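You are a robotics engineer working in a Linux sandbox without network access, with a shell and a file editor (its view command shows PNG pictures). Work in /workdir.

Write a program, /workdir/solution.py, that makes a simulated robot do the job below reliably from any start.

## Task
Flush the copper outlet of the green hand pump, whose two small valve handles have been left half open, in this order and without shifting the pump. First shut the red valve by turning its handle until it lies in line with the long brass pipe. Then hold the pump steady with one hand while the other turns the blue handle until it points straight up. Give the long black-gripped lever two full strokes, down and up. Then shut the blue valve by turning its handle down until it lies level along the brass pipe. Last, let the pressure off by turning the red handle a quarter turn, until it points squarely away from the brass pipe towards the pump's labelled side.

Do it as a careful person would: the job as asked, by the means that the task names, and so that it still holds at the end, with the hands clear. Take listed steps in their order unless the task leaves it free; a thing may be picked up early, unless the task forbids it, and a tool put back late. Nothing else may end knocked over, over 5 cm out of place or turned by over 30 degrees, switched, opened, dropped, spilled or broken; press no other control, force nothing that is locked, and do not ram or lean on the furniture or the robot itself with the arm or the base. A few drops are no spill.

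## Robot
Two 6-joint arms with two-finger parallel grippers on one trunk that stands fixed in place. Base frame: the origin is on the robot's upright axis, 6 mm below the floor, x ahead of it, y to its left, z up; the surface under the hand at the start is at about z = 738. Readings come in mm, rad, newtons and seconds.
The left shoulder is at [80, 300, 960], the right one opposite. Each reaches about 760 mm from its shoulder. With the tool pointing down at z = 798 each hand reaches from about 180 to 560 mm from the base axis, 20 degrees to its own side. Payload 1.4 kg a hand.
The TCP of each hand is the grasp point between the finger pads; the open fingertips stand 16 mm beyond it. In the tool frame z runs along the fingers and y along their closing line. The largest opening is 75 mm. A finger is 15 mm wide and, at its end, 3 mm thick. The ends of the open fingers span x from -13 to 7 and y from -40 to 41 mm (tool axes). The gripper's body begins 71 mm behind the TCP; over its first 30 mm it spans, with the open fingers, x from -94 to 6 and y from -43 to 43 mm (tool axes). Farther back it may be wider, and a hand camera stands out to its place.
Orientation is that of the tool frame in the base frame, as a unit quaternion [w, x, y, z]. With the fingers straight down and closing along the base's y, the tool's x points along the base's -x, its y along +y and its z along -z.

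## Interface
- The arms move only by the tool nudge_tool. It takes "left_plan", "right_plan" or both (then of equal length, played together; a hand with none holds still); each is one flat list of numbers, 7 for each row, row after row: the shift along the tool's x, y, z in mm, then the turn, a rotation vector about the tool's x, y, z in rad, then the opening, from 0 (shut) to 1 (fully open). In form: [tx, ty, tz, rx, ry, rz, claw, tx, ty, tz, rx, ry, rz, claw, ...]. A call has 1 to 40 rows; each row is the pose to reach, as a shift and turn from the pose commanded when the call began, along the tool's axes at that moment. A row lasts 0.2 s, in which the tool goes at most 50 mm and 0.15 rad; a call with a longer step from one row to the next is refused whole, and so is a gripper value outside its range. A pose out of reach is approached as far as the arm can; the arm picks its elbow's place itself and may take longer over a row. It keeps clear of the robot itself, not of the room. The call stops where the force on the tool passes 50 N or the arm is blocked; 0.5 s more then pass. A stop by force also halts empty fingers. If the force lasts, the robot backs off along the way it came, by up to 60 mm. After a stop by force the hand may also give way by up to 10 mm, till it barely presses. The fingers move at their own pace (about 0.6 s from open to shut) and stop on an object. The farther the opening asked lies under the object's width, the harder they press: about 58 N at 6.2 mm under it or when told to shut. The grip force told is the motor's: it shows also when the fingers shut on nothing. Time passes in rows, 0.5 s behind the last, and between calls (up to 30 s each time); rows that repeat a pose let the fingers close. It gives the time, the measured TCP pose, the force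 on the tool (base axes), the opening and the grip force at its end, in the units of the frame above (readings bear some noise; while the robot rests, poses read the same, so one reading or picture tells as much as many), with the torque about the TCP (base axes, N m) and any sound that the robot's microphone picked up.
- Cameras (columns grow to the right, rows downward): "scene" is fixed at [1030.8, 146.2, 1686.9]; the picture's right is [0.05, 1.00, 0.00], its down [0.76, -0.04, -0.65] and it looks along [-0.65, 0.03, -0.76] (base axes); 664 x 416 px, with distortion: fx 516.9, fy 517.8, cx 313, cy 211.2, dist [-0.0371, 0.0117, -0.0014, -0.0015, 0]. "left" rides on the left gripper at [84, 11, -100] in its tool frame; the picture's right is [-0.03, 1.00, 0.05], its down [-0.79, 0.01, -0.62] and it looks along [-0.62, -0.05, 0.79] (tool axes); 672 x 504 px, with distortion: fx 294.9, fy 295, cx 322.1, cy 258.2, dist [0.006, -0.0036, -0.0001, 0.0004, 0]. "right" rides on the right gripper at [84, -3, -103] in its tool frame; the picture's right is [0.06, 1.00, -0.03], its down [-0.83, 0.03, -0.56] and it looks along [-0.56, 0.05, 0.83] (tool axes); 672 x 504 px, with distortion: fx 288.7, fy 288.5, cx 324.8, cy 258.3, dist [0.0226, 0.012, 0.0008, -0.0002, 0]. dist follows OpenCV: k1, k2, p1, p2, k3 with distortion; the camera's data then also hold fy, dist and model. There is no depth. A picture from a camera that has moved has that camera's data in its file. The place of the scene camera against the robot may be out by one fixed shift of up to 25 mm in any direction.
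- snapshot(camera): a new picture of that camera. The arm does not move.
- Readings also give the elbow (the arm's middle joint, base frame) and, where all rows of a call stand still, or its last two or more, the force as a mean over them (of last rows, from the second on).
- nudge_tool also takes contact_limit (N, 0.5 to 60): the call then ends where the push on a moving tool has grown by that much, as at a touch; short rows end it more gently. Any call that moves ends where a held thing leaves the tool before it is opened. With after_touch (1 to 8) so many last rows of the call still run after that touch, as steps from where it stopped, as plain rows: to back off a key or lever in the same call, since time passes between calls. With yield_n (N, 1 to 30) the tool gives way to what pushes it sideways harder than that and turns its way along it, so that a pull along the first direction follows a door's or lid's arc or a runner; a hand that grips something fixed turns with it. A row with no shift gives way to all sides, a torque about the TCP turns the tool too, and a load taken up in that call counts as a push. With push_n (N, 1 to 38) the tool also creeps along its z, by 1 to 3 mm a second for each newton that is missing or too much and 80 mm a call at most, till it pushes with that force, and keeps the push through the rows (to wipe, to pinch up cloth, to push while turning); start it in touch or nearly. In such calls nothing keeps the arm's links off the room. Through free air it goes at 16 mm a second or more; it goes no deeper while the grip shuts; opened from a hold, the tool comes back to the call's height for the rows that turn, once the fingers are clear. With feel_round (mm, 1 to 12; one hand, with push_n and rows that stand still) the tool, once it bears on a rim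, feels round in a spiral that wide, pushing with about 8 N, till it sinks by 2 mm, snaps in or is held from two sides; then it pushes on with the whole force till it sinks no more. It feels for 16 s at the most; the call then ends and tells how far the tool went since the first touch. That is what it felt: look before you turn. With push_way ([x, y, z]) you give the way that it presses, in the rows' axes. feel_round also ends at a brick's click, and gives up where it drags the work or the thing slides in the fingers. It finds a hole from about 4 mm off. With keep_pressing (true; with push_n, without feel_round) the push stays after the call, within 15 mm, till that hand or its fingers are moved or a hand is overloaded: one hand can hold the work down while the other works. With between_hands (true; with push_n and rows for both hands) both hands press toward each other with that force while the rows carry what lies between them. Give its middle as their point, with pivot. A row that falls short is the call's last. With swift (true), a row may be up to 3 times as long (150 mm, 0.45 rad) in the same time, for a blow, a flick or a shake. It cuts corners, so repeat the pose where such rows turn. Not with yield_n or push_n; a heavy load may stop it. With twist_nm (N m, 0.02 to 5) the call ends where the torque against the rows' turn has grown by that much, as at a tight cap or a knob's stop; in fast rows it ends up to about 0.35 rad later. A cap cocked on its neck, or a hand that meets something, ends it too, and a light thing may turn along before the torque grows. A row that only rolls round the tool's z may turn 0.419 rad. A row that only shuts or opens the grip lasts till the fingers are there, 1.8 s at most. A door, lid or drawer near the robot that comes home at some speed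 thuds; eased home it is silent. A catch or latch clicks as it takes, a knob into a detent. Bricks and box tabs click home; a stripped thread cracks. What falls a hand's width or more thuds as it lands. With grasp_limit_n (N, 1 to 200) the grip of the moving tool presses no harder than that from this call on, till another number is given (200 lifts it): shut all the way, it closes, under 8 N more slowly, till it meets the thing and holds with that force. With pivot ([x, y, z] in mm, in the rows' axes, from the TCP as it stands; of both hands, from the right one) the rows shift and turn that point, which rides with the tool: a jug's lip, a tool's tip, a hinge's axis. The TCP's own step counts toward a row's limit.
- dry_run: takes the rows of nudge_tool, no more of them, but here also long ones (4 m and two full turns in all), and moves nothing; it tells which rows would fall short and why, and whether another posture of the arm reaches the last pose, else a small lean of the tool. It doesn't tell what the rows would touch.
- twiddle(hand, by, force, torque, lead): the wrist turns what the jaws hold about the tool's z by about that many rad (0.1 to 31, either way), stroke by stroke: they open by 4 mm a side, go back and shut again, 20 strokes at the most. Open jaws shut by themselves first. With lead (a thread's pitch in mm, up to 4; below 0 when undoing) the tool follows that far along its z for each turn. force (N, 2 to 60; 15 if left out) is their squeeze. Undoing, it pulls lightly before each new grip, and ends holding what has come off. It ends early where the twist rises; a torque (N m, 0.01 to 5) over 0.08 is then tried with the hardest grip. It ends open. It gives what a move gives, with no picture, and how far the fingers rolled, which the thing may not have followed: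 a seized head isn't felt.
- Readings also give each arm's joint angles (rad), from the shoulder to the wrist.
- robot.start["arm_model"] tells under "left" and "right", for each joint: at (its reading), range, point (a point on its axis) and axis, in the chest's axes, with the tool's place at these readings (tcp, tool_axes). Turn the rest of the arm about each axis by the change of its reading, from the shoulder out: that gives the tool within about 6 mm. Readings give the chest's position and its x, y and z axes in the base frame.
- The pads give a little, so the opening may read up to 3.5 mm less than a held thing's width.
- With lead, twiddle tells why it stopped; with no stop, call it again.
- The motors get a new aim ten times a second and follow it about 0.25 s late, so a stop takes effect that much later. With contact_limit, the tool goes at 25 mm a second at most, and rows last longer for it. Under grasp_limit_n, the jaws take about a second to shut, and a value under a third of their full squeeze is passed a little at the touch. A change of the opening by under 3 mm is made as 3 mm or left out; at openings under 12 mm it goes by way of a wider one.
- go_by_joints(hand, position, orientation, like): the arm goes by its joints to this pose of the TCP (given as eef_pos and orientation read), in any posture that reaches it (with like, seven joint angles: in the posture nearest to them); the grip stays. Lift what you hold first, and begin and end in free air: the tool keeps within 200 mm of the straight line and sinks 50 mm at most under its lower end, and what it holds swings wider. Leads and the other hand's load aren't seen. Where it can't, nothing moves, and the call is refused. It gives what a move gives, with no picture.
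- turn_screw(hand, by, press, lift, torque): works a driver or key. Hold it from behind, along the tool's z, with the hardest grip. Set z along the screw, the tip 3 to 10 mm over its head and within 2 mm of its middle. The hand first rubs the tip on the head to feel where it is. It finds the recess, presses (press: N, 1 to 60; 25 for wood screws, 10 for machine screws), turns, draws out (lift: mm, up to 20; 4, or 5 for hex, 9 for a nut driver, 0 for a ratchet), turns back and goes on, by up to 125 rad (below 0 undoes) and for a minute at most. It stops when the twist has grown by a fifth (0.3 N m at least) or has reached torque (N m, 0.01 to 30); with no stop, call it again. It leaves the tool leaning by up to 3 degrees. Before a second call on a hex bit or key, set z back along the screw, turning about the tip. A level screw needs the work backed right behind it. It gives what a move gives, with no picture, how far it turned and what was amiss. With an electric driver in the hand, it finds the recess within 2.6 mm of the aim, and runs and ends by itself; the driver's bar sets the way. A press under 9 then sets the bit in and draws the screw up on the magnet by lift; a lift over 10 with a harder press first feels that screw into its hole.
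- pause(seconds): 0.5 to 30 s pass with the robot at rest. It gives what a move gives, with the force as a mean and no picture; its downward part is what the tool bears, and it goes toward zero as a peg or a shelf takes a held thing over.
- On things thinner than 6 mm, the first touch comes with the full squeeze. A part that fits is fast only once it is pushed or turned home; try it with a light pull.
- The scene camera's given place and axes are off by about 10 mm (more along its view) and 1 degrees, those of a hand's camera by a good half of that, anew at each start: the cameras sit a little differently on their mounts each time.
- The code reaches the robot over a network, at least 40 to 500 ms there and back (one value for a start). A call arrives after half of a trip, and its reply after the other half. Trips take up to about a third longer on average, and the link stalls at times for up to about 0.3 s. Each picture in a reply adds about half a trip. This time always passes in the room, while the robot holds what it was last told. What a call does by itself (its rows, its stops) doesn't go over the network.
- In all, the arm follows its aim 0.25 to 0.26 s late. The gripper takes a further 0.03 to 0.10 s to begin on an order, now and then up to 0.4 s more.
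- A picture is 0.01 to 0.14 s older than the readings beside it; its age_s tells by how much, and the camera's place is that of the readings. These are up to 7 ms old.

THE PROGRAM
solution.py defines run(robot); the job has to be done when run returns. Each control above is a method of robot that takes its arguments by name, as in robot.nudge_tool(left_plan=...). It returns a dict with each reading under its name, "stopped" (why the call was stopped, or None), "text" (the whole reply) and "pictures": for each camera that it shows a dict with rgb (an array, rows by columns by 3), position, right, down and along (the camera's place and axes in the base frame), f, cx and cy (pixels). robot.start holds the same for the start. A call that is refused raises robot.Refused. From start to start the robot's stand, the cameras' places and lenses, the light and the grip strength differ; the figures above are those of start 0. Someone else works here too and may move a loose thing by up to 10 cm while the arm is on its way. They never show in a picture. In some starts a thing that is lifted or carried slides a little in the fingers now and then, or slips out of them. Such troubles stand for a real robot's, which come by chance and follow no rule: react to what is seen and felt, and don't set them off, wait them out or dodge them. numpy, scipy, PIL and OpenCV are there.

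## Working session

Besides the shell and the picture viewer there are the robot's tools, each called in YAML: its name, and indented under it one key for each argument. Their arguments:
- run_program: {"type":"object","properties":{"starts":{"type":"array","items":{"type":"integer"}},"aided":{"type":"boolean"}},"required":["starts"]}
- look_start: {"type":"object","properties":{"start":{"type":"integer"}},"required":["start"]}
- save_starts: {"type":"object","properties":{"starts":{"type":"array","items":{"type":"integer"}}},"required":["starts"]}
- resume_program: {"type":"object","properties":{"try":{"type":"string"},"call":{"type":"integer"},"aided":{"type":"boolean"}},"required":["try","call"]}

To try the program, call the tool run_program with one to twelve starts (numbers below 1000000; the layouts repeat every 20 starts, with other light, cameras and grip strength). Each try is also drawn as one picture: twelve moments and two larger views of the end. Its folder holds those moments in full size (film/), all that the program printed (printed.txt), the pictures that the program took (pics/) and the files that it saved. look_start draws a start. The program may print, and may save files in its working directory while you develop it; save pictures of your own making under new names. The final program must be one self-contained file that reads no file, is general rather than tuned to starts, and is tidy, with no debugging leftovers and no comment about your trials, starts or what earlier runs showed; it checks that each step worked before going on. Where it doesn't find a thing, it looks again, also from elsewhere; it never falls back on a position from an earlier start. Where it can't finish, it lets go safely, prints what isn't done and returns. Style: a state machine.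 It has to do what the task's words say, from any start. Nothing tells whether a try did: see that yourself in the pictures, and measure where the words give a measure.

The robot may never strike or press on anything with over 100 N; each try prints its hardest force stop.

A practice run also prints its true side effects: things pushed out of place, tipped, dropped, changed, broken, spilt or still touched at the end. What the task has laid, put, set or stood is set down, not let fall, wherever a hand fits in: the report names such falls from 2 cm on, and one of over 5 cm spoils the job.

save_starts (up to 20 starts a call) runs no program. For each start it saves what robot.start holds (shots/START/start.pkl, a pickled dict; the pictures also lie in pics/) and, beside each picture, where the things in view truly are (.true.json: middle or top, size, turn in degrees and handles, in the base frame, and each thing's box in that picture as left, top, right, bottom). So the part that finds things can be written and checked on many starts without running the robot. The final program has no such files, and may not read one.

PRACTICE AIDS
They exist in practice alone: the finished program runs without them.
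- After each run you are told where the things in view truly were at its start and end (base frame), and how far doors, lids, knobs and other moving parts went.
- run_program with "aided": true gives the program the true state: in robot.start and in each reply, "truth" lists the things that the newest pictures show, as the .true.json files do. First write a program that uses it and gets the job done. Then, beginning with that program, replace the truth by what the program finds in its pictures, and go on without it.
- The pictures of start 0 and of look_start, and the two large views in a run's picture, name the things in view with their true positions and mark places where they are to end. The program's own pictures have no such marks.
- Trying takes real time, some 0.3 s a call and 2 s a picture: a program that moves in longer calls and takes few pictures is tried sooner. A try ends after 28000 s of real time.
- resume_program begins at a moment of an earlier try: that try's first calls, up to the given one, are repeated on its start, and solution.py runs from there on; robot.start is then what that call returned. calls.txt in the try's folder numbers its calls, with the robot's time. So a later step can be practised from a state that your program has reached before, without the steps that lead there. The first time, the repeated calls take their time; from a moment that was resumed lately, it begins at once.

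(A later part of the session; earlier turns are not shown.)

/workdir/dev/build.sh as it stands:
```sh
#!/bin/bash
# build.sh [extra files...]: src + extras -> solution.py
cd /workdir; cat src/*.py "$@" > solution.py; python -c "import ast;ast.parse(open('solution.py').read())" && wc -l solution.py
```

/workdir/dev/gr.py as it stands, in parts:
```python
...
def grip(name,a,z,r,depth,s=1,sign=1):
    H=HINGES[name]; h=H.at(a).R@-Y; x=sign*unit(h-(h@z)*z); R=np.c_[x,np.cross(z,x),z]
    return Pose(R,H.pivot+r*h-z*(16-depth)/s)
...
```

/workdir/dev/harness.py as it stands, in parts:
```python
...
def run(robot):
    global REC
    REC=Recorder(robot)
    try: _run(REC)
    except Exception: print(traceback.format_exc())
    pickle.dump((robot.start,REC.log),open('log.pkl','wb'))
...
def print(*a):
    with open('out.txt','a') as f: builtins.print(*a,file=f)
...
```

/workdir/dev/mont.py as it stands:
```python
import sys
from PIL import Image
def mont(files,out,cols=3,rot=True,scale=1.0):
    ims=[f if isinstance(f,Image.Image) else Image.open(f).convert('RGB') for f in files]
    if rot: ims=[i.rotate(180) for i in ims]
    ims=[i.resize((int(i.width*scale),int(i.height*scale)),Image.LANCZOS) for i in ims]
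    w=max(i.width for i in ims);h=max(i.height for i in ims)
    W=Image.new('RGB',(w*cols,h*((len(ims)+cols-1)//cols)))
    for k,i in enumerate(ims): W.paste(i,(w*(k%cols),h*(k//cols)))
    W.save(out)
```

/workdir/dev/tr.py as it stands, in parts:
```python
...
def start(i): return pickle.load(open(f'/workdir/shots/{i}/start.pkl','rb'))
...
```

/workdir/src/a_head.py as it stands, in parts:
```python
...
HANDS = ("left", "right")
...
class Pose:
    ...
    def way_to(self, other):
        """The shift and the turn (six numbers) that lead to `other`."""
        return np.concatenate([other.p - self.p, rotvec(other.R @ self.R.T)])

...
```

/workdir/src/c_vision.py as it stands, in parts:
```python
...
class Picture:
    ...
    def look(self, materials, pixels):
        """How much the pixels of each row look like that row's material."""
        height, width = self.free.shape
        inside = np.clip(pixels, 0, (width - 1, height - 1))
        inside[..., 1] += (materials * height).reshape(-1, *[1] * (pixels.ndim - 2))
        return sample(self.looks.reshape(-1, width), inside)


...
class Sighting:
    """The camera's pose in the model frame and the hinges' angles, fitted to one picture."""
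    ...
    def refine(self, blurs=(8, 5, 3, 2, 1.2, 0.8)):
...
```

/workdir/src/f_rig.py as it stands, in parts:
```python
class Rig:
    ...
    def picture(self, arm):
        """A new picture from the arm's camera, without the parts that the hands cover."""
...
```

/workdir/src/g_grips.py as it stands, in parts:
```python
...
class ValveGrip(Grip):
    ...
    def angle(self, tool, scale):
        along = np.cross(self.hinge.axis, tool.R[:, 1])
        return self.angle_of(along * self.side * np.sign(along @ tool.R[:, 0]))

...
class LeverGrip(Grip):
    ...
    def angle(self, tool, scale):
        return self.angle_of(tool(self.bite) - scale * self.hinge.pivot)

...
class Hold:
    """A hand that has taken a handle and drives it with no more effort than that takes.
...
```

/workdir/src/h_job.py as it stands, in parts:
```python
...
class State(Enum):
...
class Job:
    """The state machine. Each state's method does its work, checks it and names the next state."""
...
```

```bash
cd /workdir && python dev/sum.py 031; cat runs/031_start17356/out.txt | cut -c1-150 | grep -v "^look" | awk 'NR<=40 || NR>=135'
```

```text
== 031_start14293
 r=43.0 l=36.0 b=44.0
red0 at[-2,-1,2]lag3 | n8 end-0.9 true -0 ld0.2/0.8 gap14-14 z3..6 F6 r=1.0 hold[-1,1,-1]lag4 46.6
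blue0 at[1,0,-1]lag5 | n9 end92.0 true 90 ld0.8/1.0 gap13-14 z-3..-1 F9 b=89.0 l=36.0 look#83l:NONE
lever0 at[0,0,0]lag7 {#102 heard: thud} | n14 end-4.5 true 0 ld4.1/7.3 gap33-44 z-3..6 F15 | n17 end40.2 true 36 ld4.1/7.3 gap33-45 z1..6 F17 {#134 heard: thud} | n16 end-5.1 true 0 ld4.1/6.0 gap33-44 z-2..5 F9 | n16 end39.9 true 36 ld4.0/7.1 gap33-46 z1..5 F16 l=36.0 hold[0,0,-1]lag6 46.9
blue1 at[3,0,0]lag5 | n22 end-8.6 true -0 ld1.0/1.2 gap13-16 z-2..0 F7 b=0.0
red8 at[1,-2,0]lag5 | n13 end91.1 true 90 ld0.1/0.6 gap13-14 z0..5 F7 r=89.0 DONE  minmatch [0.39, 72.0] [0.47, 195.0]
== 031_start17356
 r=44.0 l=36.0 b=44.0
red0 at[-2,-1,1]lag3 | n12 end-5.1 true -0 ld0.9/1.1 gap16-17 z1..4 F7 r=-1.0 hold[-2,2,0]lag2 52.6
blue0 at[-1,2,-1]lag3 | n10 end93.1 true 90 ld0.9/1.5 gap15-16 z-3..-1 F9 b=88.0 l=36.0
lever0 at[0,0,-1]lag3 {#104 heard: thud} | n15 end-3.7 true 0 ld4.1/6.1 gap33-45 z-2..6 F14 | n14 end38.3 true 36 ld3.4/5.8 gap33-46 z2..7 F13 {#135 heard: thud} | n13 end-2.9 true 0 ld4.1/6.7 gap33-45 z-4..4 F13 | n13 end38.1 true 36 ld3.2/8.6 gap33-45 z2..6 F17 l=36.0 hold[0,-1,0]lag3 52.5
blue1 at[-2,0,1]lag4 | n17 end-3.7 true -0 ld0.9/1.3 gap15-16 z0..1 F4 b=1.0
red8 at[1,1,-1]lag4 | n17 end96.6 true 90 ld0.9/1.2 gap15-18 z-4..2 F6 r=89.0 DONE  minmatch [0.38, 89.0] [0.48, 182.0]
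  measure red 44.0 TRUE r 45 b 45 l 36 pump [613.0, 60.0, 944.0] -93.0
  measure lever 36.0 TRUE r 45 b 45 l 36 pump [613.0, 60.0, 944.0] -93.0
  measure blue 44.0 TRUE r 45 b 45 l 36 pump [613.0, 60.0, 944.0] -93.0
  restate [ 2.1 -1.  -0.6 -0.  -0.   0. ] [ 0.8 -1.8 -0.4 -0.   0.2  0.4] 21.0
  creep#19 [-1.5 -1.1  0.8] [ 3.  -2.1  2.6] lag 3
  fingers 0 16.2 [1.  1.9 0.5] 52.1 TRUE r 45 b 45 l 36 pump [613.0, 60.0, 944.0] -93.0
take red 0
   > 37.7 41.7 u -0.40 [-1.1 -0.   1.3] 16.1 [-2.  3.  2.] tq 0.85 r 43 b 45 l 36 pump [613.0, 60.0, 944.0] -93.0
   > 34.7 37.8 u -0.60 [-1.5 -1.5  2.4] 16.2 [-4.  3.  6.] tq 0.87 r 39 b 45 l 36 pump [613.0, 60.0, 944.0] -93.0
   > 30.8 32.6 u -0.75 [-1.9 -3.7  2.5] 16.2 [-4.  1. 12.] tq 0.96 r 35 b 45 l 36 pump [613.0, 60.0, 944.0] -93.0
   > 25.6 27.2 u -0.84 [-1.6 -3.8  2.2] 16.4 [-6.  3. 11.] tq 0.94 r 30 b 45 l 36 pump [613.0, 60.0, 944.0] -93.0
   > 20.2 21.9 u -0.92 [-1.3 -4.1  2. ] 16.5 [-5.  2. 11.] tq 0.91 r 25 b 45 l 36 pump [613.0, 60.0, 944.0] -93.0
   > 14.9 16.6 u -1.01 [-1.3 -4.   2.1] 16.5 [-5.  0. 12.] tq 0.85 r 20 b 45 l 36 pump [613.0, 60.0, 944.0] -93.0
   > 9.6 11.4 u -1.09 [-1.  -4.2  1.9] 16.6 [-4. -1. 11.] tq 0.86 r 15 b 45 l 36 pump [613.0, 60.0, 944.0] -93.0
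   > 4.4 5.8 u -1.18 [-1.  -4.4  2.1] 16.6 [-7.  0. 11.] tq 0.85 r 9 b 45 l 36 pump [613.0, 60.0, 944.0] -93.0
   > 0.0 0.7 u -1.26 [-0.9 -4.5  2. ] 16.6 [-5. -0. 12.] tq 0.87 r 4 b 45 l 36 pump [613.0, 60.0, 944.0] -93.0
   > -2.8 -1.3 u -1.29 [-0.6 -3.7  2.3] 16.6 [-3. -1. 11.] tq 0.87 r 2 b 45 l 36 pump [613.0, 60.0, 944.0] -93.0
   > -4.8 -3.9 u -1.37 [-0.3 -2.7  3.6] 16.8 [-6.  0. 10.] tq 0.86 r 0 b 45 l 36 pump [613.0, 60.0, 944.0] -93.0
   > -7.4 -5.1 u -1.41 [-0.3 -2.5  3.4] 17.2 [-3.  0. 10.] tq 1.14 r -0 b 45 l 36 pump [613.0, 60.0, 944.0] -93.0
turned red 0.0 True
  fingers 28 28.1 [ 0.2 -3.7  2. ] 0.0 TRUE r -0 b 45 l 36 pump [613.0, 60.0, 944.0] -93.0
  measure red -1.0 TRUE r 0 b 45 l 36 pump [613.0, 60.0, 944.0] -93.0
  restate [ 0.1  0.1 -0.3  0.  -0.   0. ] [-1.   1.5  4.1 -0.2 -0.4  0.4] 69.6
  creep#48 [-2.2  1.7 -0.3] [-6.7  0.6 -2.7] lag 2
  fingers 0 52.6 [-0.5 -1.3  0.8] 20.8 TRUE r 0 b 45 l 36 pump [612.0, 60.0, 944.0] -93.0
  restate [ 2.6  0.6  2.4  0.4 -0.4 -0. ] [ 1.5  1.5 -0.5 -0.2  0.2 -0. ] 1.1000000000000085
  creep#59 [-0.7  2.4 -1. ] [-3.7 -1.7  0.3] lag 3
  fingers 0 15.7 [-0.5 -1.4  0.5] 52.3 TRUE r 0 b 45 l 36 pump [613.0, 60.0, 944.0] -92.0
take blue 0
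   > 51.9 48.9 u 0.40 [ 0.4  0.4 -1.7] 15.7 [-8. -5. -1.] tq -0.97 r 0 b 48 l 36 pump [613.0, 60.0, 944.0] -92.0
   > 55.9 53.5 u 0.55 [-0.2  0.2 -1.6] 15.7 [-4. -2. -2.] tq -0.74 r 0 b 52 l 36 pump [613.0, 60.0, 944.0] -92.0
   > 60.5 58.6 u 0.67 [-0.9 -0.2 -0.9] 15.6 [-4. -3. -2.] tq -0.82 r 0 b 57 l 36 pump [613.0, 60.0, 944.0] -92.0
   > 65.6 64.0 u 0.77 [-1.2 -0.5 -1.1] 15.5 [-4. -1. -1.] tq -0.83 r 0 b 62 l 36 pump [613.0, 60.0, 944.0] -92.0
   > 71.0 70.2 u 0.85 [-1.4 -1.2 -1.3] 15.3 [-7. -4. -3.] tq -0.95 r 0 b 68 l 36 pump [613.0, 60.0, 944.0] -92.0
   > 77.2 76.5 u 0.89 [-1.1 -0.8 -1.8] 15.1 [-6. -5.  0.] tq -0.97 r 0 b 75 l 36 pump [613.0, 60.0, 944.0] -92.0
   > 83.5 83.2 u 0.92 [-1.5 -0.8 -2.6] 14.7 [-7. -3. -0.] tq -0.89 r 0 b 82 l 36 pump [613.0, 60.0, 944.0] -92.0
   > 90.0 90.0 u 0.94 [-1.6 -0.6 -3.2] 14.8 [-7. -2. -1.] tq -0.75 r 0 b 88 l 36 pump [613.0, 60.0, 944.0] -92.0
   > 93.5 91.9 u 0.94 [-1.4  0.2 -3. ] 14.8 [-6. -3. -1.] tq -1.16 r 0 b 90 l 36 pump [613.0, 60.0, 944.0] -92.0
   > 95.4 93.1 u 1.01 [-1.4  0.1 -2.7] 15.1 [-6. -3. -1.] tq -1.54 r 0 b 90 l 36 pump [613.0, 60.0, 944.0] -92.0
turned blue 90.0 True
   > -4.7 -3.7 u -1.25 [-0.1 -1.5  0.4] 16.1 [-2. -2.  1.] tq 1.28 r 0 b -0 l 36 pump [610.0, 61.0, 944.0] -93.0
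turned blue 0.0 True
  fingers 28 27.6 [-0.   1.5 -0.4] 0.1 TRUE r 0 b -0 l 36 pump [610.0, 61.0, 944.0] -93.0
  measure blue 1.0 TRUE r 0 b -0 l 36 pump [610.0, 61.0, 944.0] -93.0
  fingers 75.0 74.5 [0.1 0.2 0.1] 0.1 TRUE r 0 b -0 l 36 pump [610.0, 61.0, 944.0] -93.0
  restate [ 0.1  0.4 -0.3 -0.1  0.   0.2] [-1.7 -0.7 -1.2 -0.2  0.1  0. ] 1.0
  creep#217 [0.8 1.8 2.4] [ 3.8 -1.9  2.5] lag 3
  fingers 0 16.2 [ 0.  -1.6  0.3] 52.1 TRUE r -0 b -0 l 36 pump [610.0, 61.0, 944.0] -93.0
  fingers 36 36.1 [0.1 0.  0. ] 0.0 TRUE r -0 b -0 l 36 pump [610.0, 61.0, 944.0] -93.0
  creep#225 [ 0.6  1.3 -0.8] [ 0.8 -0.5  1.5] lag 4
  fingers 0 16.2 [ 0.1 -1.  -0.2] 52.0 TRUE r -0 b -0 l 36 pump [610.0, 61.0, 944.0] -93.0
take red 8
   > 7.2 3.2 u 0.40 [ 2.8  1.4 -0.4] 16.1 [-2. -0.  5.] tq -0.92 r 1 b -0 l 36 pump [610.0, 61.0, 944.0] -93.0
   > 10.2 6.8 u 0.60 [2.7 2.7 0.8] 16.4 [-4.  1.  8.] tq -0.88 r 3 b -0 l 36 pump [610.0, 61.0, 944.0] -93.0
   > 13.8 11.2 u 0.77 [3.1 3.4 1.7] 16.6 [-6.  2. 10.] tq -0.89 r 6 b -0 l 36 pump [610.0, 61.0, 944.0] -93.0
   > 18.2 16.0 u 0.90 [3.6 2.3 1.7] 17.0 [-4.  3. 11.] tq -0.94 r 10 b -0 l 36 pump [610.0, 61.0, 944.0] -93.0
   > 23.0 21.1 u 1.01 [3.9 1.9 1.9] 17.3 [-1.  1. 13.] tq -0.99 r 14 b -0 l 36 pump [610.0, 61.0, 944.0] -93.0
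   > 28.1 26.7 u 1.11 [4.3 0.9 2.2] 17.6 [ 0.  1. 13.] tq -1.00 r 19 b -0 l 36 pump [610.0, 61.0, 944.0] -93.0
   > 33.7 32.8 u 1.18 [5.2 0.5 2.4] 17.7 [ 0.  2. 13.] tq -0.94 r 25 b -0 l 36 pump [610.0, 61.0, 944.0] -93.0
   > 39.8 39.3 u 1.22 [ 5.8 -0.4  2.5] 17.7 [-5.  4. 10.] tq -0.99 r 32 b -0 l 36 pump [610.0, 61.0, 944.0] -93.0
   > 46.3 46.2 u 1.25 [ 6.2 -0.9  2.3] 17.6 [ 3.  0. 15.] tq -1.03 r 39 b -0 l 36 pump [610.0, 61.0, 944.0] -93.0
   > 53.2 52.5 u 1.25 [ 6.1 -1.5  2. ] 17.6 [-0.  2. 14.] tq -0.97 r 46 b -0 l 36 pump [610.0, 61.0, 944.0] -93.0
   > 59.5 59.4 u 1.29 [ 5.8 -2.6  1.3] 17.6 [-2.  3. 11.] tq -0.96 r 52 b -0 l 36 pump [610.0, 61.0, 944.0] -93.0
   > 66.4 67.1 u 1.29 [ 5.3 -3.6 -0.1] 17.6 [-2.  3. 14.] tq -0.91 r 60 b -0 l 36 pump [610.0, 61.0, 944.0] -93.0
   > 74.1 75.3 u 1.26 [ 4.5 -4.3 -1.5] 17.2 [-3.  3. 12.] tq -0.89 r 68 b -0 l 36 pump [610.0, 61.0, 944.0] -93.0
   > 82.3 83.7 u 1.19 [ 3.2 -4.4 -3. ] 16.0 [-4.  3. 13.] tq -0.95 r 79 b -0 l 36 pump [610.0, 61.0, 944.0] -93.0
   > 90.0 91.5 u 1.13 [ 2.4 -3.1 -4. ] 15.0 [-4.  2. 13.] tq -0.89 r 89 b -0 l 36 pump [610.0, 61.0, 944.0] -93.0
   > 95.0 94.0 u 1.05 [ 1.7 -3.2 -4.3] 15.3 [-1.  1. 16.] tq -1.14 r 90 b -0 l 36 pump [610.0, 61.0, 944.0] -93.0
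   > 97.5 96.6 u 1.10 [ 1.1 -3.7 -4.5] 16.0 [-4.  2. 14.] tq -1.24 r 90 b -0 l 36 pump [610.0, 61.0, 944.0] -93.0
turned red 90.0 True
  fingers 28 28.3 [ 0.2  1.1 -0.3] 0.2 TRUE r 90 b -0 l 36 pump [610.0, 61.0, 944.0] -93.0
  measure red 89.0 TRUE r 90 b -0 l 36 pump [610.0, 61.0, 944.0] -93.0
Done: the outlet is flushed, the blue valve is shut and the red valve is open.
```

```bash
cd /workdir && ls runs/030_start17356 runs/030_start17356/pics | head -90 | tr '\n' ' '; echo; head -c 1500 runs/030_start17356/calls.txt; echo; tail -40 runs/030_start17356/calls.txt | cut -c1-200
```

```text
runs/030_start17356: calls.txt film film.png pics printed.txt solution.py  runs/030_start17356/pics: 000_left.json 000_left.png 000_right.json 000_right.png 000_scene.json 000_scene.png 004_left.json 004_left.png 005_right.json 005_right.png 008_left.json 008_left.png 010_right.json 010_right.png 015_left.json 015_left.png 017_left.json 017_left.png 049_left.json 049_left.png 052_left.json 052_left.png 055_left.json 055_left.png 068_right.json 068_right.png 070_right.json 070_right.png 095_right.json 095_right.png 100_right.json 100_right.png 105_left.json 105_left.png 107_left.json 107_left.png 109_left.json 109_left.png 187_right.json 187_right.png 190_left.json 190_left.png 192_left.json 192_left.png 204_right.json 204_right.png 206_right.json 206_right.png 239_right.json 239_right.png 247_left.json 247_left.png 249_left.json 249_left.png 283_left.json 283_left.png 
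1 3.3 s nudge_tool
2 6.6 s nudge_tool
3 7.0 s snapshot
4 10.1 s snapshot
5 14.1 s nudge_tool
6 14.4 s snapshot
7 17.9 s nudge_tool
8 18.2 s snapshot
9 20.8 s go_by_joints
10 26.7 s nudge_tool
11 27.1 s snapshot
12 29.4 s nudge_tool
13 29.8 s snapshot
14 31.7 s nudge_tool
15 33.0 s nudge_tool
16 34.3 s nudge_tool
17 35.5 s nudge_tool
18 36.8 s nudge_tool
19 37.9 s nudge_tool
20 39.5 s nudge_tool
21 41.2 s nudge_tool
22 42.9 s nudge_tool
23 44.5 s nudge_tool
24 45.9 s nudge_tool
25 47.1 s nudge_tool
26 48.4 s nudge_tool
27 49.7 s nudge_tool
28 51.1 s nudge_tool
29 53.0 s nudge_tool
30 54.5 s nudge_tool
31 56.0 s nudge_tool
32 57.5 s nudge_tool
33 59.0 s nudge_tool
34 61.6 s nudge_tool
35 63.1 s nudge_tool
36 65.2 s nudge_tool
37 68.4 s nudge_tool
38 68.8 s snapshot
39 70.9 s go_by_joints
40 73.0 s nudge_tool
41 73.3 s snapshot
42 75.7 s nudge_tool
43 76.0 s snapshot
44 78.0 s nudge_tool
45 79.3 s nudge_tool
46 80.5 s nudge_tool
47 81.8 s nudge_tool
48 83.0 s nudge_tool
49 84.1 s nudge_tool
50 86.8 s nudge_tool
51 87.9 s go_by_joints
52 93.0 s nudge_tool
53 93.3 s snapshot
54 95.7 s nudge_tool
55 96.0 s snapshot
56 98.0 s nudge_tool
57 99.3 s nudge_tool
58 100.6 s nudge_tool
59 101.8 s nudge_tool
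60 102.9 s nudge_tool
61 104.6 s nudge_tool
62 106.2 s nudge_tool
63 107.5 s nudge_tool
64 108.7 s nudge_tool
65 110.2 s nudge_tool
66 111.6 s nudge_tool
67 113.1 s nudge_tool
68 114.6 s nudge_tool
69 117.2 s nudge_tool
70 118.9 s nudge_tool
71 120.6 s nudge_tool
72 122.2 s nudge_tool
7
206 339.6 s nudge_tool
207 341.6 s nudge_tool
208 342.7 s go_by_joints
209 347.4 s nudge_tool
210 347.7 s snapshot
211 350.8 s nudge_tool
212 351.1 s snapshot
213 356.8 s nudge_tool
214 358.0 s nudge_tool
215 359.3 s nudge_tool
216 360.5 s nudge_tool
217 361.6 s nudge_tool
218 363.3 s nudge_tool
219 365.1 s nudge_tool
220 366.8 s nudge_tool
221 368.4 s nudge_tool
222 369.8 s nudge_tool
223 371.1 s nudge_tool
224 372.3 s nudge_tool
225 373.6 s nudge_tool
226 375.1 s nudge_tool
227 376.7 s nudge_tool
228 378.2 s nudge_tool
229 379.7 s nudge_tool
230 381.1 s nudge_tool
231 382.6 s nudge_tool
232 384.2 s nudge_tool
233 387.1 s nudge_tool
234 389.5 s nudge_tool
235 391.3 s nudge_tool
236 393.0 s nudge_tool
237 394.9 s nudge_tool
238 396.5 s nudge_tool
239 399.0 s nudge_tool
240 400.6 s nudge_tool
241 402.7 s nudge_tool
242 404.2 s nudge_tool
243 404.5 s snapshot
244 408.1 s nudge_tool
245 410.3 s nudge_tool
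```

```bash
cd /workdir && cat runs/031_start17356/out.txt | cut -c1-150 | grep -v "^look" | awk 'NR>40 && NR<135' | awk '{p=$0; sub(/.*pump /,"",p); if (p!=last || $1!=">") print; if ($0 ~ /pump/) last=p}'; cat dev/exp11.py; cat dev/lib.py
```

```text
  fingers 28 27.8 [-0.2 -0.7 -0.1] 0.1 TRUE r 0 b 90 l 36 pump [613.0, 60.0, 944.0] -92.0
  measure blue 88.0 TRUE r 0 b 90 l 36 pump [613.0, 60.0, 944.0] -92.0
  fingers 75.0 74.6 [ 0.  -0.1  0. ] 0.1 TRUE r 0 b 90 l 36 pump [613.0, 60.0, 944.0] -92.0
  measure lever 36.0 TRUE r 0 b 90 l 36 pump [613.0, 60.0, 944.0] -92.0
  restate [ 0.5  0.1  1.1 -0.1 -0.  -0. ] [ 0.  -1.9 -0.8 -0.1  0.4  0. ] 1.0999999999999943
  creep#94 [-0.1  0.3 -0.6] [-6.7  2.  -2.6] lag 3
  fingers 45 44.6 [ 0.7 -1.   0.6] 0.0 TRUE r 0 b 90 l 36 pump [613.0, 60.0, 944.0] -92.0
take lever 0
  text#104 heard: thud
turned lever 0.0 True
   > 0.8 -2.8 u -0.69 [-3.8 -5.6  5.4] 33.4 [ 1.  1. -0.] tq 0.04 r 0 b 90 l 0 pump [610.0, 61.0, 944.0] -93.0
turned lever 36.0 True
  text#135 heard: thud
turned lever 0.0 True
turned lever 36.0 True
  fingers 50 50.1 [-0.4 -0.3  0.1] 0.0 TRUE r 0 b 90 l 36 pump [610.0, 61.0, 944.0] -93.0
  measure lever 36.0 TRUE r 0 b 90 l 36 pump [610.0, 61.0, 944.0] -93.0
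  restate [ 0.3  1.4  0.1  0.2 -0.  -0.2] [-1.1  1.   3.5 -0.1 -0.5 -0.1] 260.9
  creep#167 [-0.1 -0.7 -0.1] [-3.9 -0.4 -1.4] lag 3
  fingers 0 52.5 [-0.   0.8  1.2] 22.0 TRUE r 0 b 90 l 36 pump [610.0, 61.0, 944.0] -93.0
  restate [ 0.3 -0.6 -0.3 -0.   0.   0. ] [ 0.9 -0.6 -0.9 -0.2  0.2  0.2] 1.1000000000000227
  creep#179 [-2.4  0.1  1. ] [-4.3 -2.7 -0.8] lag 4
  fingers 0 14.7 [-0.1 -0.2 -0. ] 52.3 TRUE r 0 b 90 l 36 pump [610.0, 61.0, 944.0] -93.0
take blue 1


def where(): return np.array([REC.T['blue stub valve']['pivot'], REC.T['pump lever']['pivot']])
def run(robot):
    robot.start['pictures']={h:robot.snapshot(camera=h)['pictures'][h] for h in HANDS}
    job=Job(robot); job.find_pump(); rig=job.rig; arm=job.left
    hold=job.take(arm,'red',90); s=hold.scale
    def do(tag,P,W):
        w0=where(); e=rig.strain(arm,P,np.array(W,float),opening=0,speed=8); d=where()-w0
        print('CAP',tag,W,'F',e[:3].round(),'T %.2f'%(e[5]/1000),arm.gap,d.ravel().round(),REC.T['green test pump'].get('tilt')); return np.abs(d).max(),-e[5]
    here=lambda:rig.belief.tool(arm)
    def twist():
        for u in (700,1000,1250):
            d,T=do('  tw',here().turned(-Z*0.06,here().p),[0,0,0,0,0,-u])
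            if d>1.5: break
        do('  rel',here().turned(Z*0.05,here().p),[0,0,0,0,0,0])
    twist()
    for way,P in ((-1,0),(1,0),(-1,15),(1,15),(-1,0)):
        G=here()
        if P: do('pr',G,[0,0,-8,0,0,0])
        for F in (3,6,9,12,15,19,23):
            if do('side',G,[0,way*F,-P,0,0,0])[0]>1.5: break
        do('  rel',here(),[0,0,0,0,0,0])
        if P==0 and way<0: twist()
    print('CAP',REC.T['green test pump'])
    job.recover()
import glob,pickle,json
for _f in sorted(glob.glob('/workdir/src/*.py')): exec(compile(open(_f).read(),_f,'exec'))
from tr import truth,start,pump_pose
from mont import mont,Image
np.set_printoptions(precision=2,suppress=True,linewidth=200)
def draw(S,k=2,crop=True):
    pic=S.picture; O=Outline(pic,S.camera,S.angles)
    im=cv2.resize((pic.rgb*(0.6+0.4*pic.free[...,None])).astype(np.uint8),None,fx=k,fy=k,interpolation=cv2.INTER_CUBIC)
    if not len(O.points): return Image.fromarray(im)
    off,ev=O.search(pic,3); g=(ev*np.exp(-.5*off**2)).sum(1)
    for p,w in zip(O.pixels,g):
        x,y=np.round((p+.5)*k-.5).astype(int); im[y:y+1+(k>1),x:x+1+(k>1)]=(0,255,0) if w>.15 else (255,0,255)
    im=Image.fromarray(im)
    if crop: im=im.crop((*np.maximum(O.pixels.min(0)-15,0)*k,*np.minimum(O.pixels.max(0)+15,pic.rgb.shape[1::-1])*k))
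    return im
def tool_of(r,h):
    q=r[h+'_orientation']; return Pose(Rotation.from_quat([*q[1:],q[0]]).as_matrix(),r[h+'_eef_pos'])
def sight(v):
    pic=Picture(v['d']); pic.free=v['free'].astype(np.float32); return Sighting(pic,Pose(*v['cam']),v.get('angles',dict(red=45,blue=45,lever=36)))
Solid.distance=lambda s,P:(P@s.planes[:,:3].T+s.planes[:,3]).max(1)
```

View /workdir/runs/030_start17356/film.png

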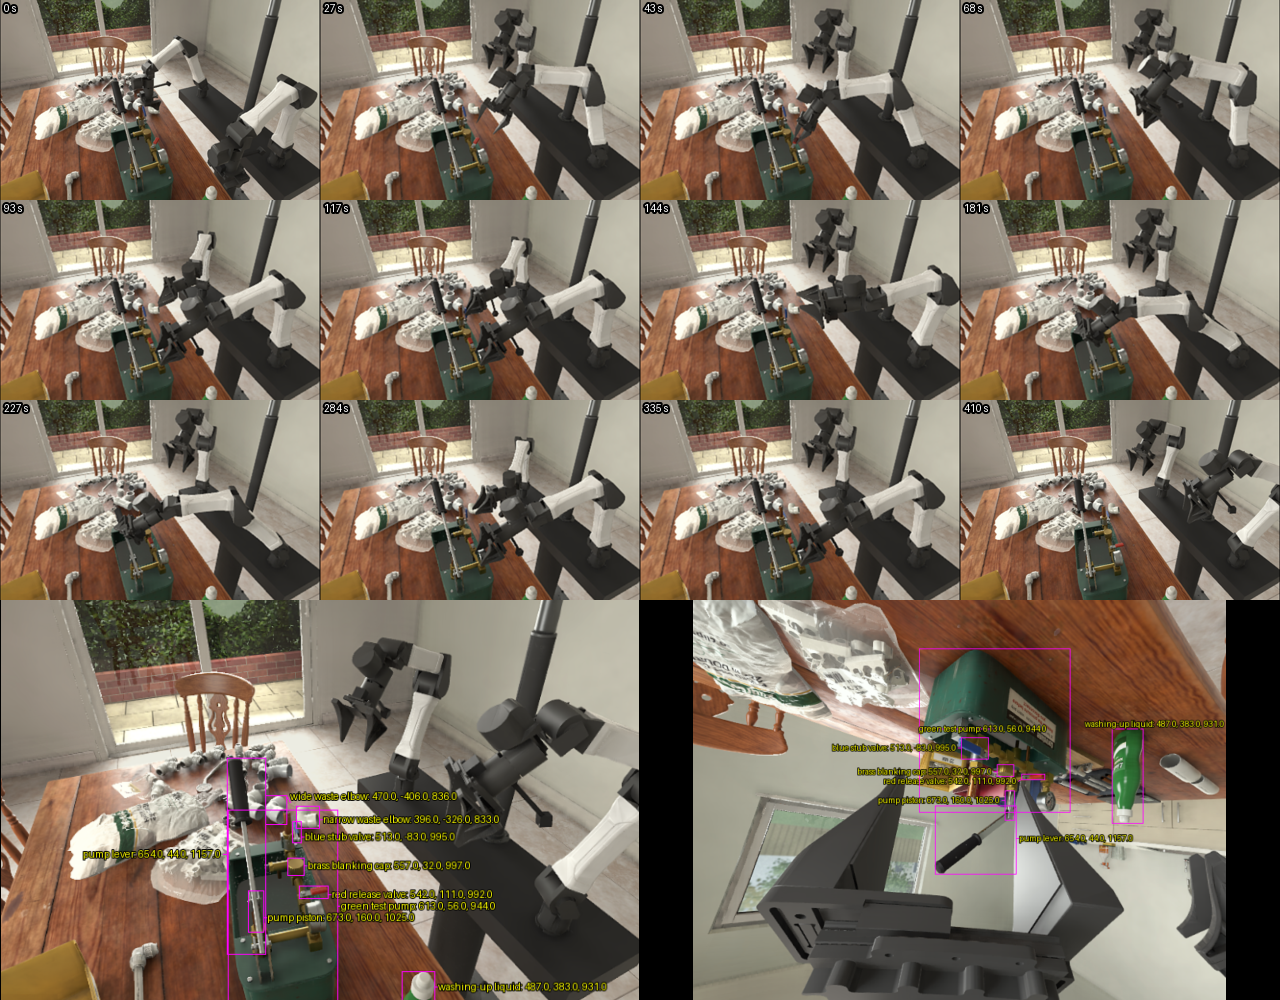

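```bash
cd /workdir && for n in 015 016 017 018 021 031; do python dev/sum.py $n; done | grep -E "^==|^red" | sed -E 's/ hold.*//; s/ DONE.*//; s/at\[[^ ]* //' | paste -sd' ' | sed 's/== /\n/g' | cut -c1-200
```

```text
015_start1 red4 | n15 end-11.1 true -0 ld0.8/1.2 gap15-17 z-0..2 F10 r=-1.0 red10 | n16 end94.6 true 90 ld0.8/1.1 gap14-18 z-3..2 F8 r=90.0 
015_start19 red0 | n8 end-1.4 true -0 ld0.2/0.6 gap14-14 z-0..1 F7 r=1.0 red8 | n14 end90.3 true 90 ld0.3/0.8 gap13-14 z-1..1 F7 r=88.0 
015_start8 red2 | n14 end-7.8 true -0 ld0.7/0.9 gap14-16 z2..5 F10 r=2.0 red8 | n16 end92.9 true 90 ld0.7/1.3 gap13-15 z0..4 F6 r=89.0 
016_start11 red2 | n17 end-13.7 true -0 ld0.8/1.2 gap16-19 z1..4 F10 r=0.0 red8 | n18 end98.1 true 90 ld0.9/1.7 gap16-19 z-2..4 F7 r=90.0 
016_start12 red2 | n14 end-7.7 true -0 ld0.8/1.1 gap16-17 z3..7 F8 r=-1.0 red8 | n16 end94.4 true 90 ld0.9/1.3 gap14-17 z-2..4 F7 r=89.0 
016_start3 red0 | n8 end-0.6 true -0 ld0.2/0.6 gap14-14 z0..2 F4 r=3.0 red8 | n14 end91.2 true 90 ld0.2/0.8 gap13-14 z1..4 F5 r=89.0 
016_start5 red1 | n11 end-2.8 true -0 ld0.8/1.0 gap16-16 z1..3 F9 {#41 ort by 0.0 mm and 0.052 rad)} r=0.0 R10/2 red8 | n16 end93.4 true 90 ld0.8/1.2 gap14-16 z-1..6 F8 r=90.0 
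016_start6 red0 | n13 end-6.9 true -0 ld0.8/1.1 gap14-16 z2..3 F10 r=0.0 red8 | n16 end94.1 true 90 ld0.8/1.1 gap13-16 z-2..4 F8 r=89.0 
016_start7 red0 | n9 end-1.6 true -0 ld0.2/0.8 gap14-14 z0..4 F4 r=0.0 red8 | n14 end91.6 true 90 ld0.1/0.8 gap13-14 z3..9 F7 r=89.0 
016_start9 red0 | n9 end-0.9 true -0 ld0.2/0.7 gap14-14 z1..4 F7 r=2.0 red8 | n14 end91.8 true 90 ld0.2/0.8 gap13-14 z2..7 F11 r=88.0 
017_start13 red0 | n8 end-0.5 true -0 ld0.3/0.7 gap14-14 z2..5 F6 r=2.0 red8 | n14 end91.7 true 90 ld0.2/0.8 gap13-14 z1..4 F6 r=88.0 
017_start14 red0 | n15 end-9.2 true -0 ld0.8/1.3 gap16-18 z1..4 F8 r=0.0 red8 | n17 end95.3 true 90 ld0.8/1.4 gap15-17 z-1..4 F6 r=89.0 
017_start15 red0 | n8 end-1.3 true -0 ld0.2/0.6 gap14-14 z1..2 F4 r=1.0 red8 | n14 end91.0 true 90 ld0.2/0.7 gap12-14 z1..4 F4 r=89.0 
017_start16 red0 | n12 end-5.6 true -0 ld0.8/1.1 gap16-17 z-1..1 F8 r=1.0 red8 | n16 end94.6 true 90 ld0.9/1.2 gap15-17 z-4..4 F6 r=89.0 
017_start17 red1 | n13 end-7.0 true -0 ld0.7/1.1 gap16-17 z3..6 F6 r=0.0 red8 | n16 end93.3 true 90 ld0.7/1.2 gap15-17 z-0..4 F9 r=89.0 
017_start18 red0 | n8 end-0.1 true -0 ld0.2/0.6 gap14-14 z-0..2 F7 r=0.0 red8 | n14 end91.8 true 90 ld0.1/0.9 gap13-15 z2..6 F4 r=89.0 
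017_start2 red0 | n8 end-0.5 true -0 ld0.2/0.6 gap14-14 z0..2 F6 r=-1.0 red8 | n13 end90.3 true 90 ld0.3/0.5 gap13-14 z-0..2 F6 r=89.0 
018_start12 red2 |ABORT n4 end28.4 true 31 ld0.8/0.8 gap16-16 z0..1 F8 !!Could not shut the red valve: injected ('red', 0.0). r=32.0 b=44.0 l=35.6 red2 | n12 end-8.2 true -0 ld0.8/1.1 gap16-17 z2..4 F
018_start3 red0 |ABORT n4 end15.5 true 16 ld0.3/0.3 gap14-14 z0..2 F5 !!Could not shut the red valve: injected ('red', 0.0). r=None r=16.0 l=36.0 b=44.0 red0 | n8 end-2.5 true -0 ld0.7/1.1 gap14-14 z1
021_start1020 red0 | n13 end-5.1 true -0 ld0.8/1.2 gap14-15 z2..3 F8 r=0.0 red8 | n18 end99.1 true 90 ld0.9/1.2 gap13-16 z-2..1 F6 !!  SURPRISE r=89.0 
021_start4083 red0 | n8 end-0.6 true -0 ld0.3/0.5 gap14-14 z1..3 F6 r=1.0 red8 | n14 end91.3 true 90 ld0.3/0.9 gap13-14 z0..3 F6 r=89.0 
031_start14293 red0 | n8 end-0.9 true -0 ld0.2/0.8 gap14-14 z3..6 F6 r=1.0 red8 | n13 end91.1 true 90 ld0.1/0.6 gap13-14 z0..5 F7 r=89.0 
031_start17356 red0 | n12 end-5.1 true -0 ld0.9/1.1 gap16-17 z1..4 F7 r=-1.0 red8 | n17 end96.6 true 90 ld0.9/1.2 gap15-18 z-4..2 F6 r=89.0
```

```bash
cd /workdir && cat > dev/exp12.py <<'EOF'


def true_yaw():
    d=np.subtract(REC.T['pump lever']['pivot'],REC.T['blue stub valve']['pivot']); return np.degrees(np.arctan2(d[1],d[0]))
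_drive=Hold.drive
W={}
def drive(s,aim,effort,speed):
    rig=s.rig
    if s.grip.name=='red' and W.get('hold') is not s:
        W.update(hold=s,first=rig.look(rig.right),yaw=true_yaw()); W['last']=W['first']
    r=_drive(s,aim,effort,speed)
    if s.grip.name=='red':
        S=Sighting(rig.picture(rig.right),W['last'].camera,{**rig.angles,'red':s.angle()}).refine((5,3,2,1.2,0.8)); W['last']=S
        REC.log[-1][2]['watch']=(S.camera.R,S.camera.p,S.picture.free.astype(bool),true_yaw(),s.angle())
        print('WATCH %.2f %.0f'%(S.match,S.support),(W['first'].camera.way_to(S.camera)*[1,1,1,57.3,57.3,57.3]).round(2).tolist(),'true %.1f'%(true_yaw()-W['yaw']))
        if abs(aim-45)>35:
            rig.picture(rig.left)
    return r
Hold.drive=drive
def _run(robot):
    robot.start['pictures']={h:robot.snapshot(camera=h)['pictures'][h] for h in HANDS}
    job=Job(robot); job.steps=[State.OPEN_RED,State.SHUT_RED,State.OPEN_RED,State.CLEAR_HANDS]; job.rig.angles.update(red=0,blue=0); job.run()
EOF
dev/build.sh dev/harness.py dev/exp12.py; grep -n "go_by" runs/020_start1020/calls.txt
```

```text
1223 solution.py
9:9 21.0 s go_by_joints
39:39 70.6 s go_by_joints
51:51 87.3 s go_by_joints
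84:84 141.3 s go_by_joints
159:159 260.8 s go_by_joints
172:172 279.1 s go_by_joints
211:211 343.3 s go_by_joints
```

resume_program:
  try: "030_start17356"
  call: 207
  aided: true

```text
start 17356: the program ran to its end; ended at 666 s after 236 calls; force stops 0; side effects: none; picture: runs/032_start17356/film.png
truly, at the start (base frame, mm): red release valve middle [543.0, 87.0, 992.0], turned to 45.0 degrees (shut 0.0, open 90.0); green test pump middle [613.0, 60.0, 944.0], turned -93.0 degrees; blue stub valve middle [531.0, -79.0, 1021.0], turned to 45.0 degrees (shut 0.0, open 90.0); pump lever middle [655.0, 54.0, 1157.0], turned to -0.0 degrees (shut 0.0, open 36.0); narrow waste elbow middle [396.0, -326.0, 833.0], turned -29.0 degrees; wide waste elbow middle [470.0, -406.0, 836.0], turned -62.0 degrees; washing-up liquid middle [487.0, 383.0, 931.0], turned 48.0 degrees; swept waste tee middle [536.0, -473.0, 836.0], turned -58.0 degrees; waste pipe adaptor middle [484.0, -526.0, 835.0], turned -93.0 degrees; small loose clip left lid middle [617.0, -402.0, 818.0], turned to -0.0 degrees (shut 0.0, open 150.0); small double pipe clip middle [610.0, -427.0, 818.0], turned -69.0 degrees; small loose clip right lid middle [633.0, -440.0, 818.0], turned to -0.0 degrees (shut 0.0, open 150.0); clear pipe clip bag middle [708.0, -271.0, 844.0], turned -93.0 degrees; large double pipe clip middle [592.0, -555.0, 819.0], turned -66.0 degrees; large clip jaw middle [604.0, -557.0, 819.0], turned to -5.0 degrees (shut -5.0, open 20.0); air admittance valve middle [534.0, -608.0, 830.0], turned -93.0 degrees
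truly, at the end (base frame, mm): red release valve middle [539.0, 112.0, 992.0], turned to 90.0 degrees (shut 0.0, open 90.0); green test pump middle [614.0, 63.0, 944.0], turned -95.0 degrees; blue stub valve middle [527.0, -84.0, 995.0], turned to -0.0 degrees (shut 0.0, open 90.0); pump lever middle [656.0, 55.0, 1157.0], turned to -0.0 degrees (shut 0.0, open 36.0); pump gauge needle middle [562.0, 204.0, 1030.0], turned to 0.0 degrees (shut 0.0, open 270.0); narrow waste elbow middle [396.0, -326.0, 833.0], turned -29.0 degrees; brass blanking cap middle [560.0, 35.0, 997.0], turned -94.0 degrees; washing-up liquid middle [487.0, 383.0, 931.0], turned 48.0 degrees; pump piston middle [666.0, 171.0, 1025.0], slid to 0.0 (shut 0.0, open 44.0); wide waste elbow middle [470.0, -406.0, 836.0], turned -62.0 degrees
truly, parts that move: red release valve turns from 0 (shut) to 90 (open) degrees: 45 at the start, -0 to 90 on the way, 90 at the end; blue stub valve turns from 0 (shut) to 90 (open) degrees: 45 at the start, -0 to 90 on the way, -0 at the end; pump lever turns from 0 (shut) to 36 (open) degrees: -0 at the start, -0 to 36 on the way, -0 at the end; small loose clip left lid turns from 0 (shut) to 150 (open) degrees: -0 at the start, -0 to -0 on the way, -0 at the end; small loose clip right lid turns from 0 (shut) to 150 (open) degrees: -0 at the start, -0 to -0 on the way, -0 at the end; large clip jaw turns from -5 (shut) to 20 (open) degrees: -5 at the start, -5 to -5 on the way, -5 at the end; pump piston slides from 0 (shut) to 44 (open) mm: 0 at the start, 0 to 42.8 on the way, 0 at the end; small push-fit elbow collet slides from 0 (shut) to 1 (open) mm: -0 at the start, -0 to -0 on the way, -0 at the end
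```

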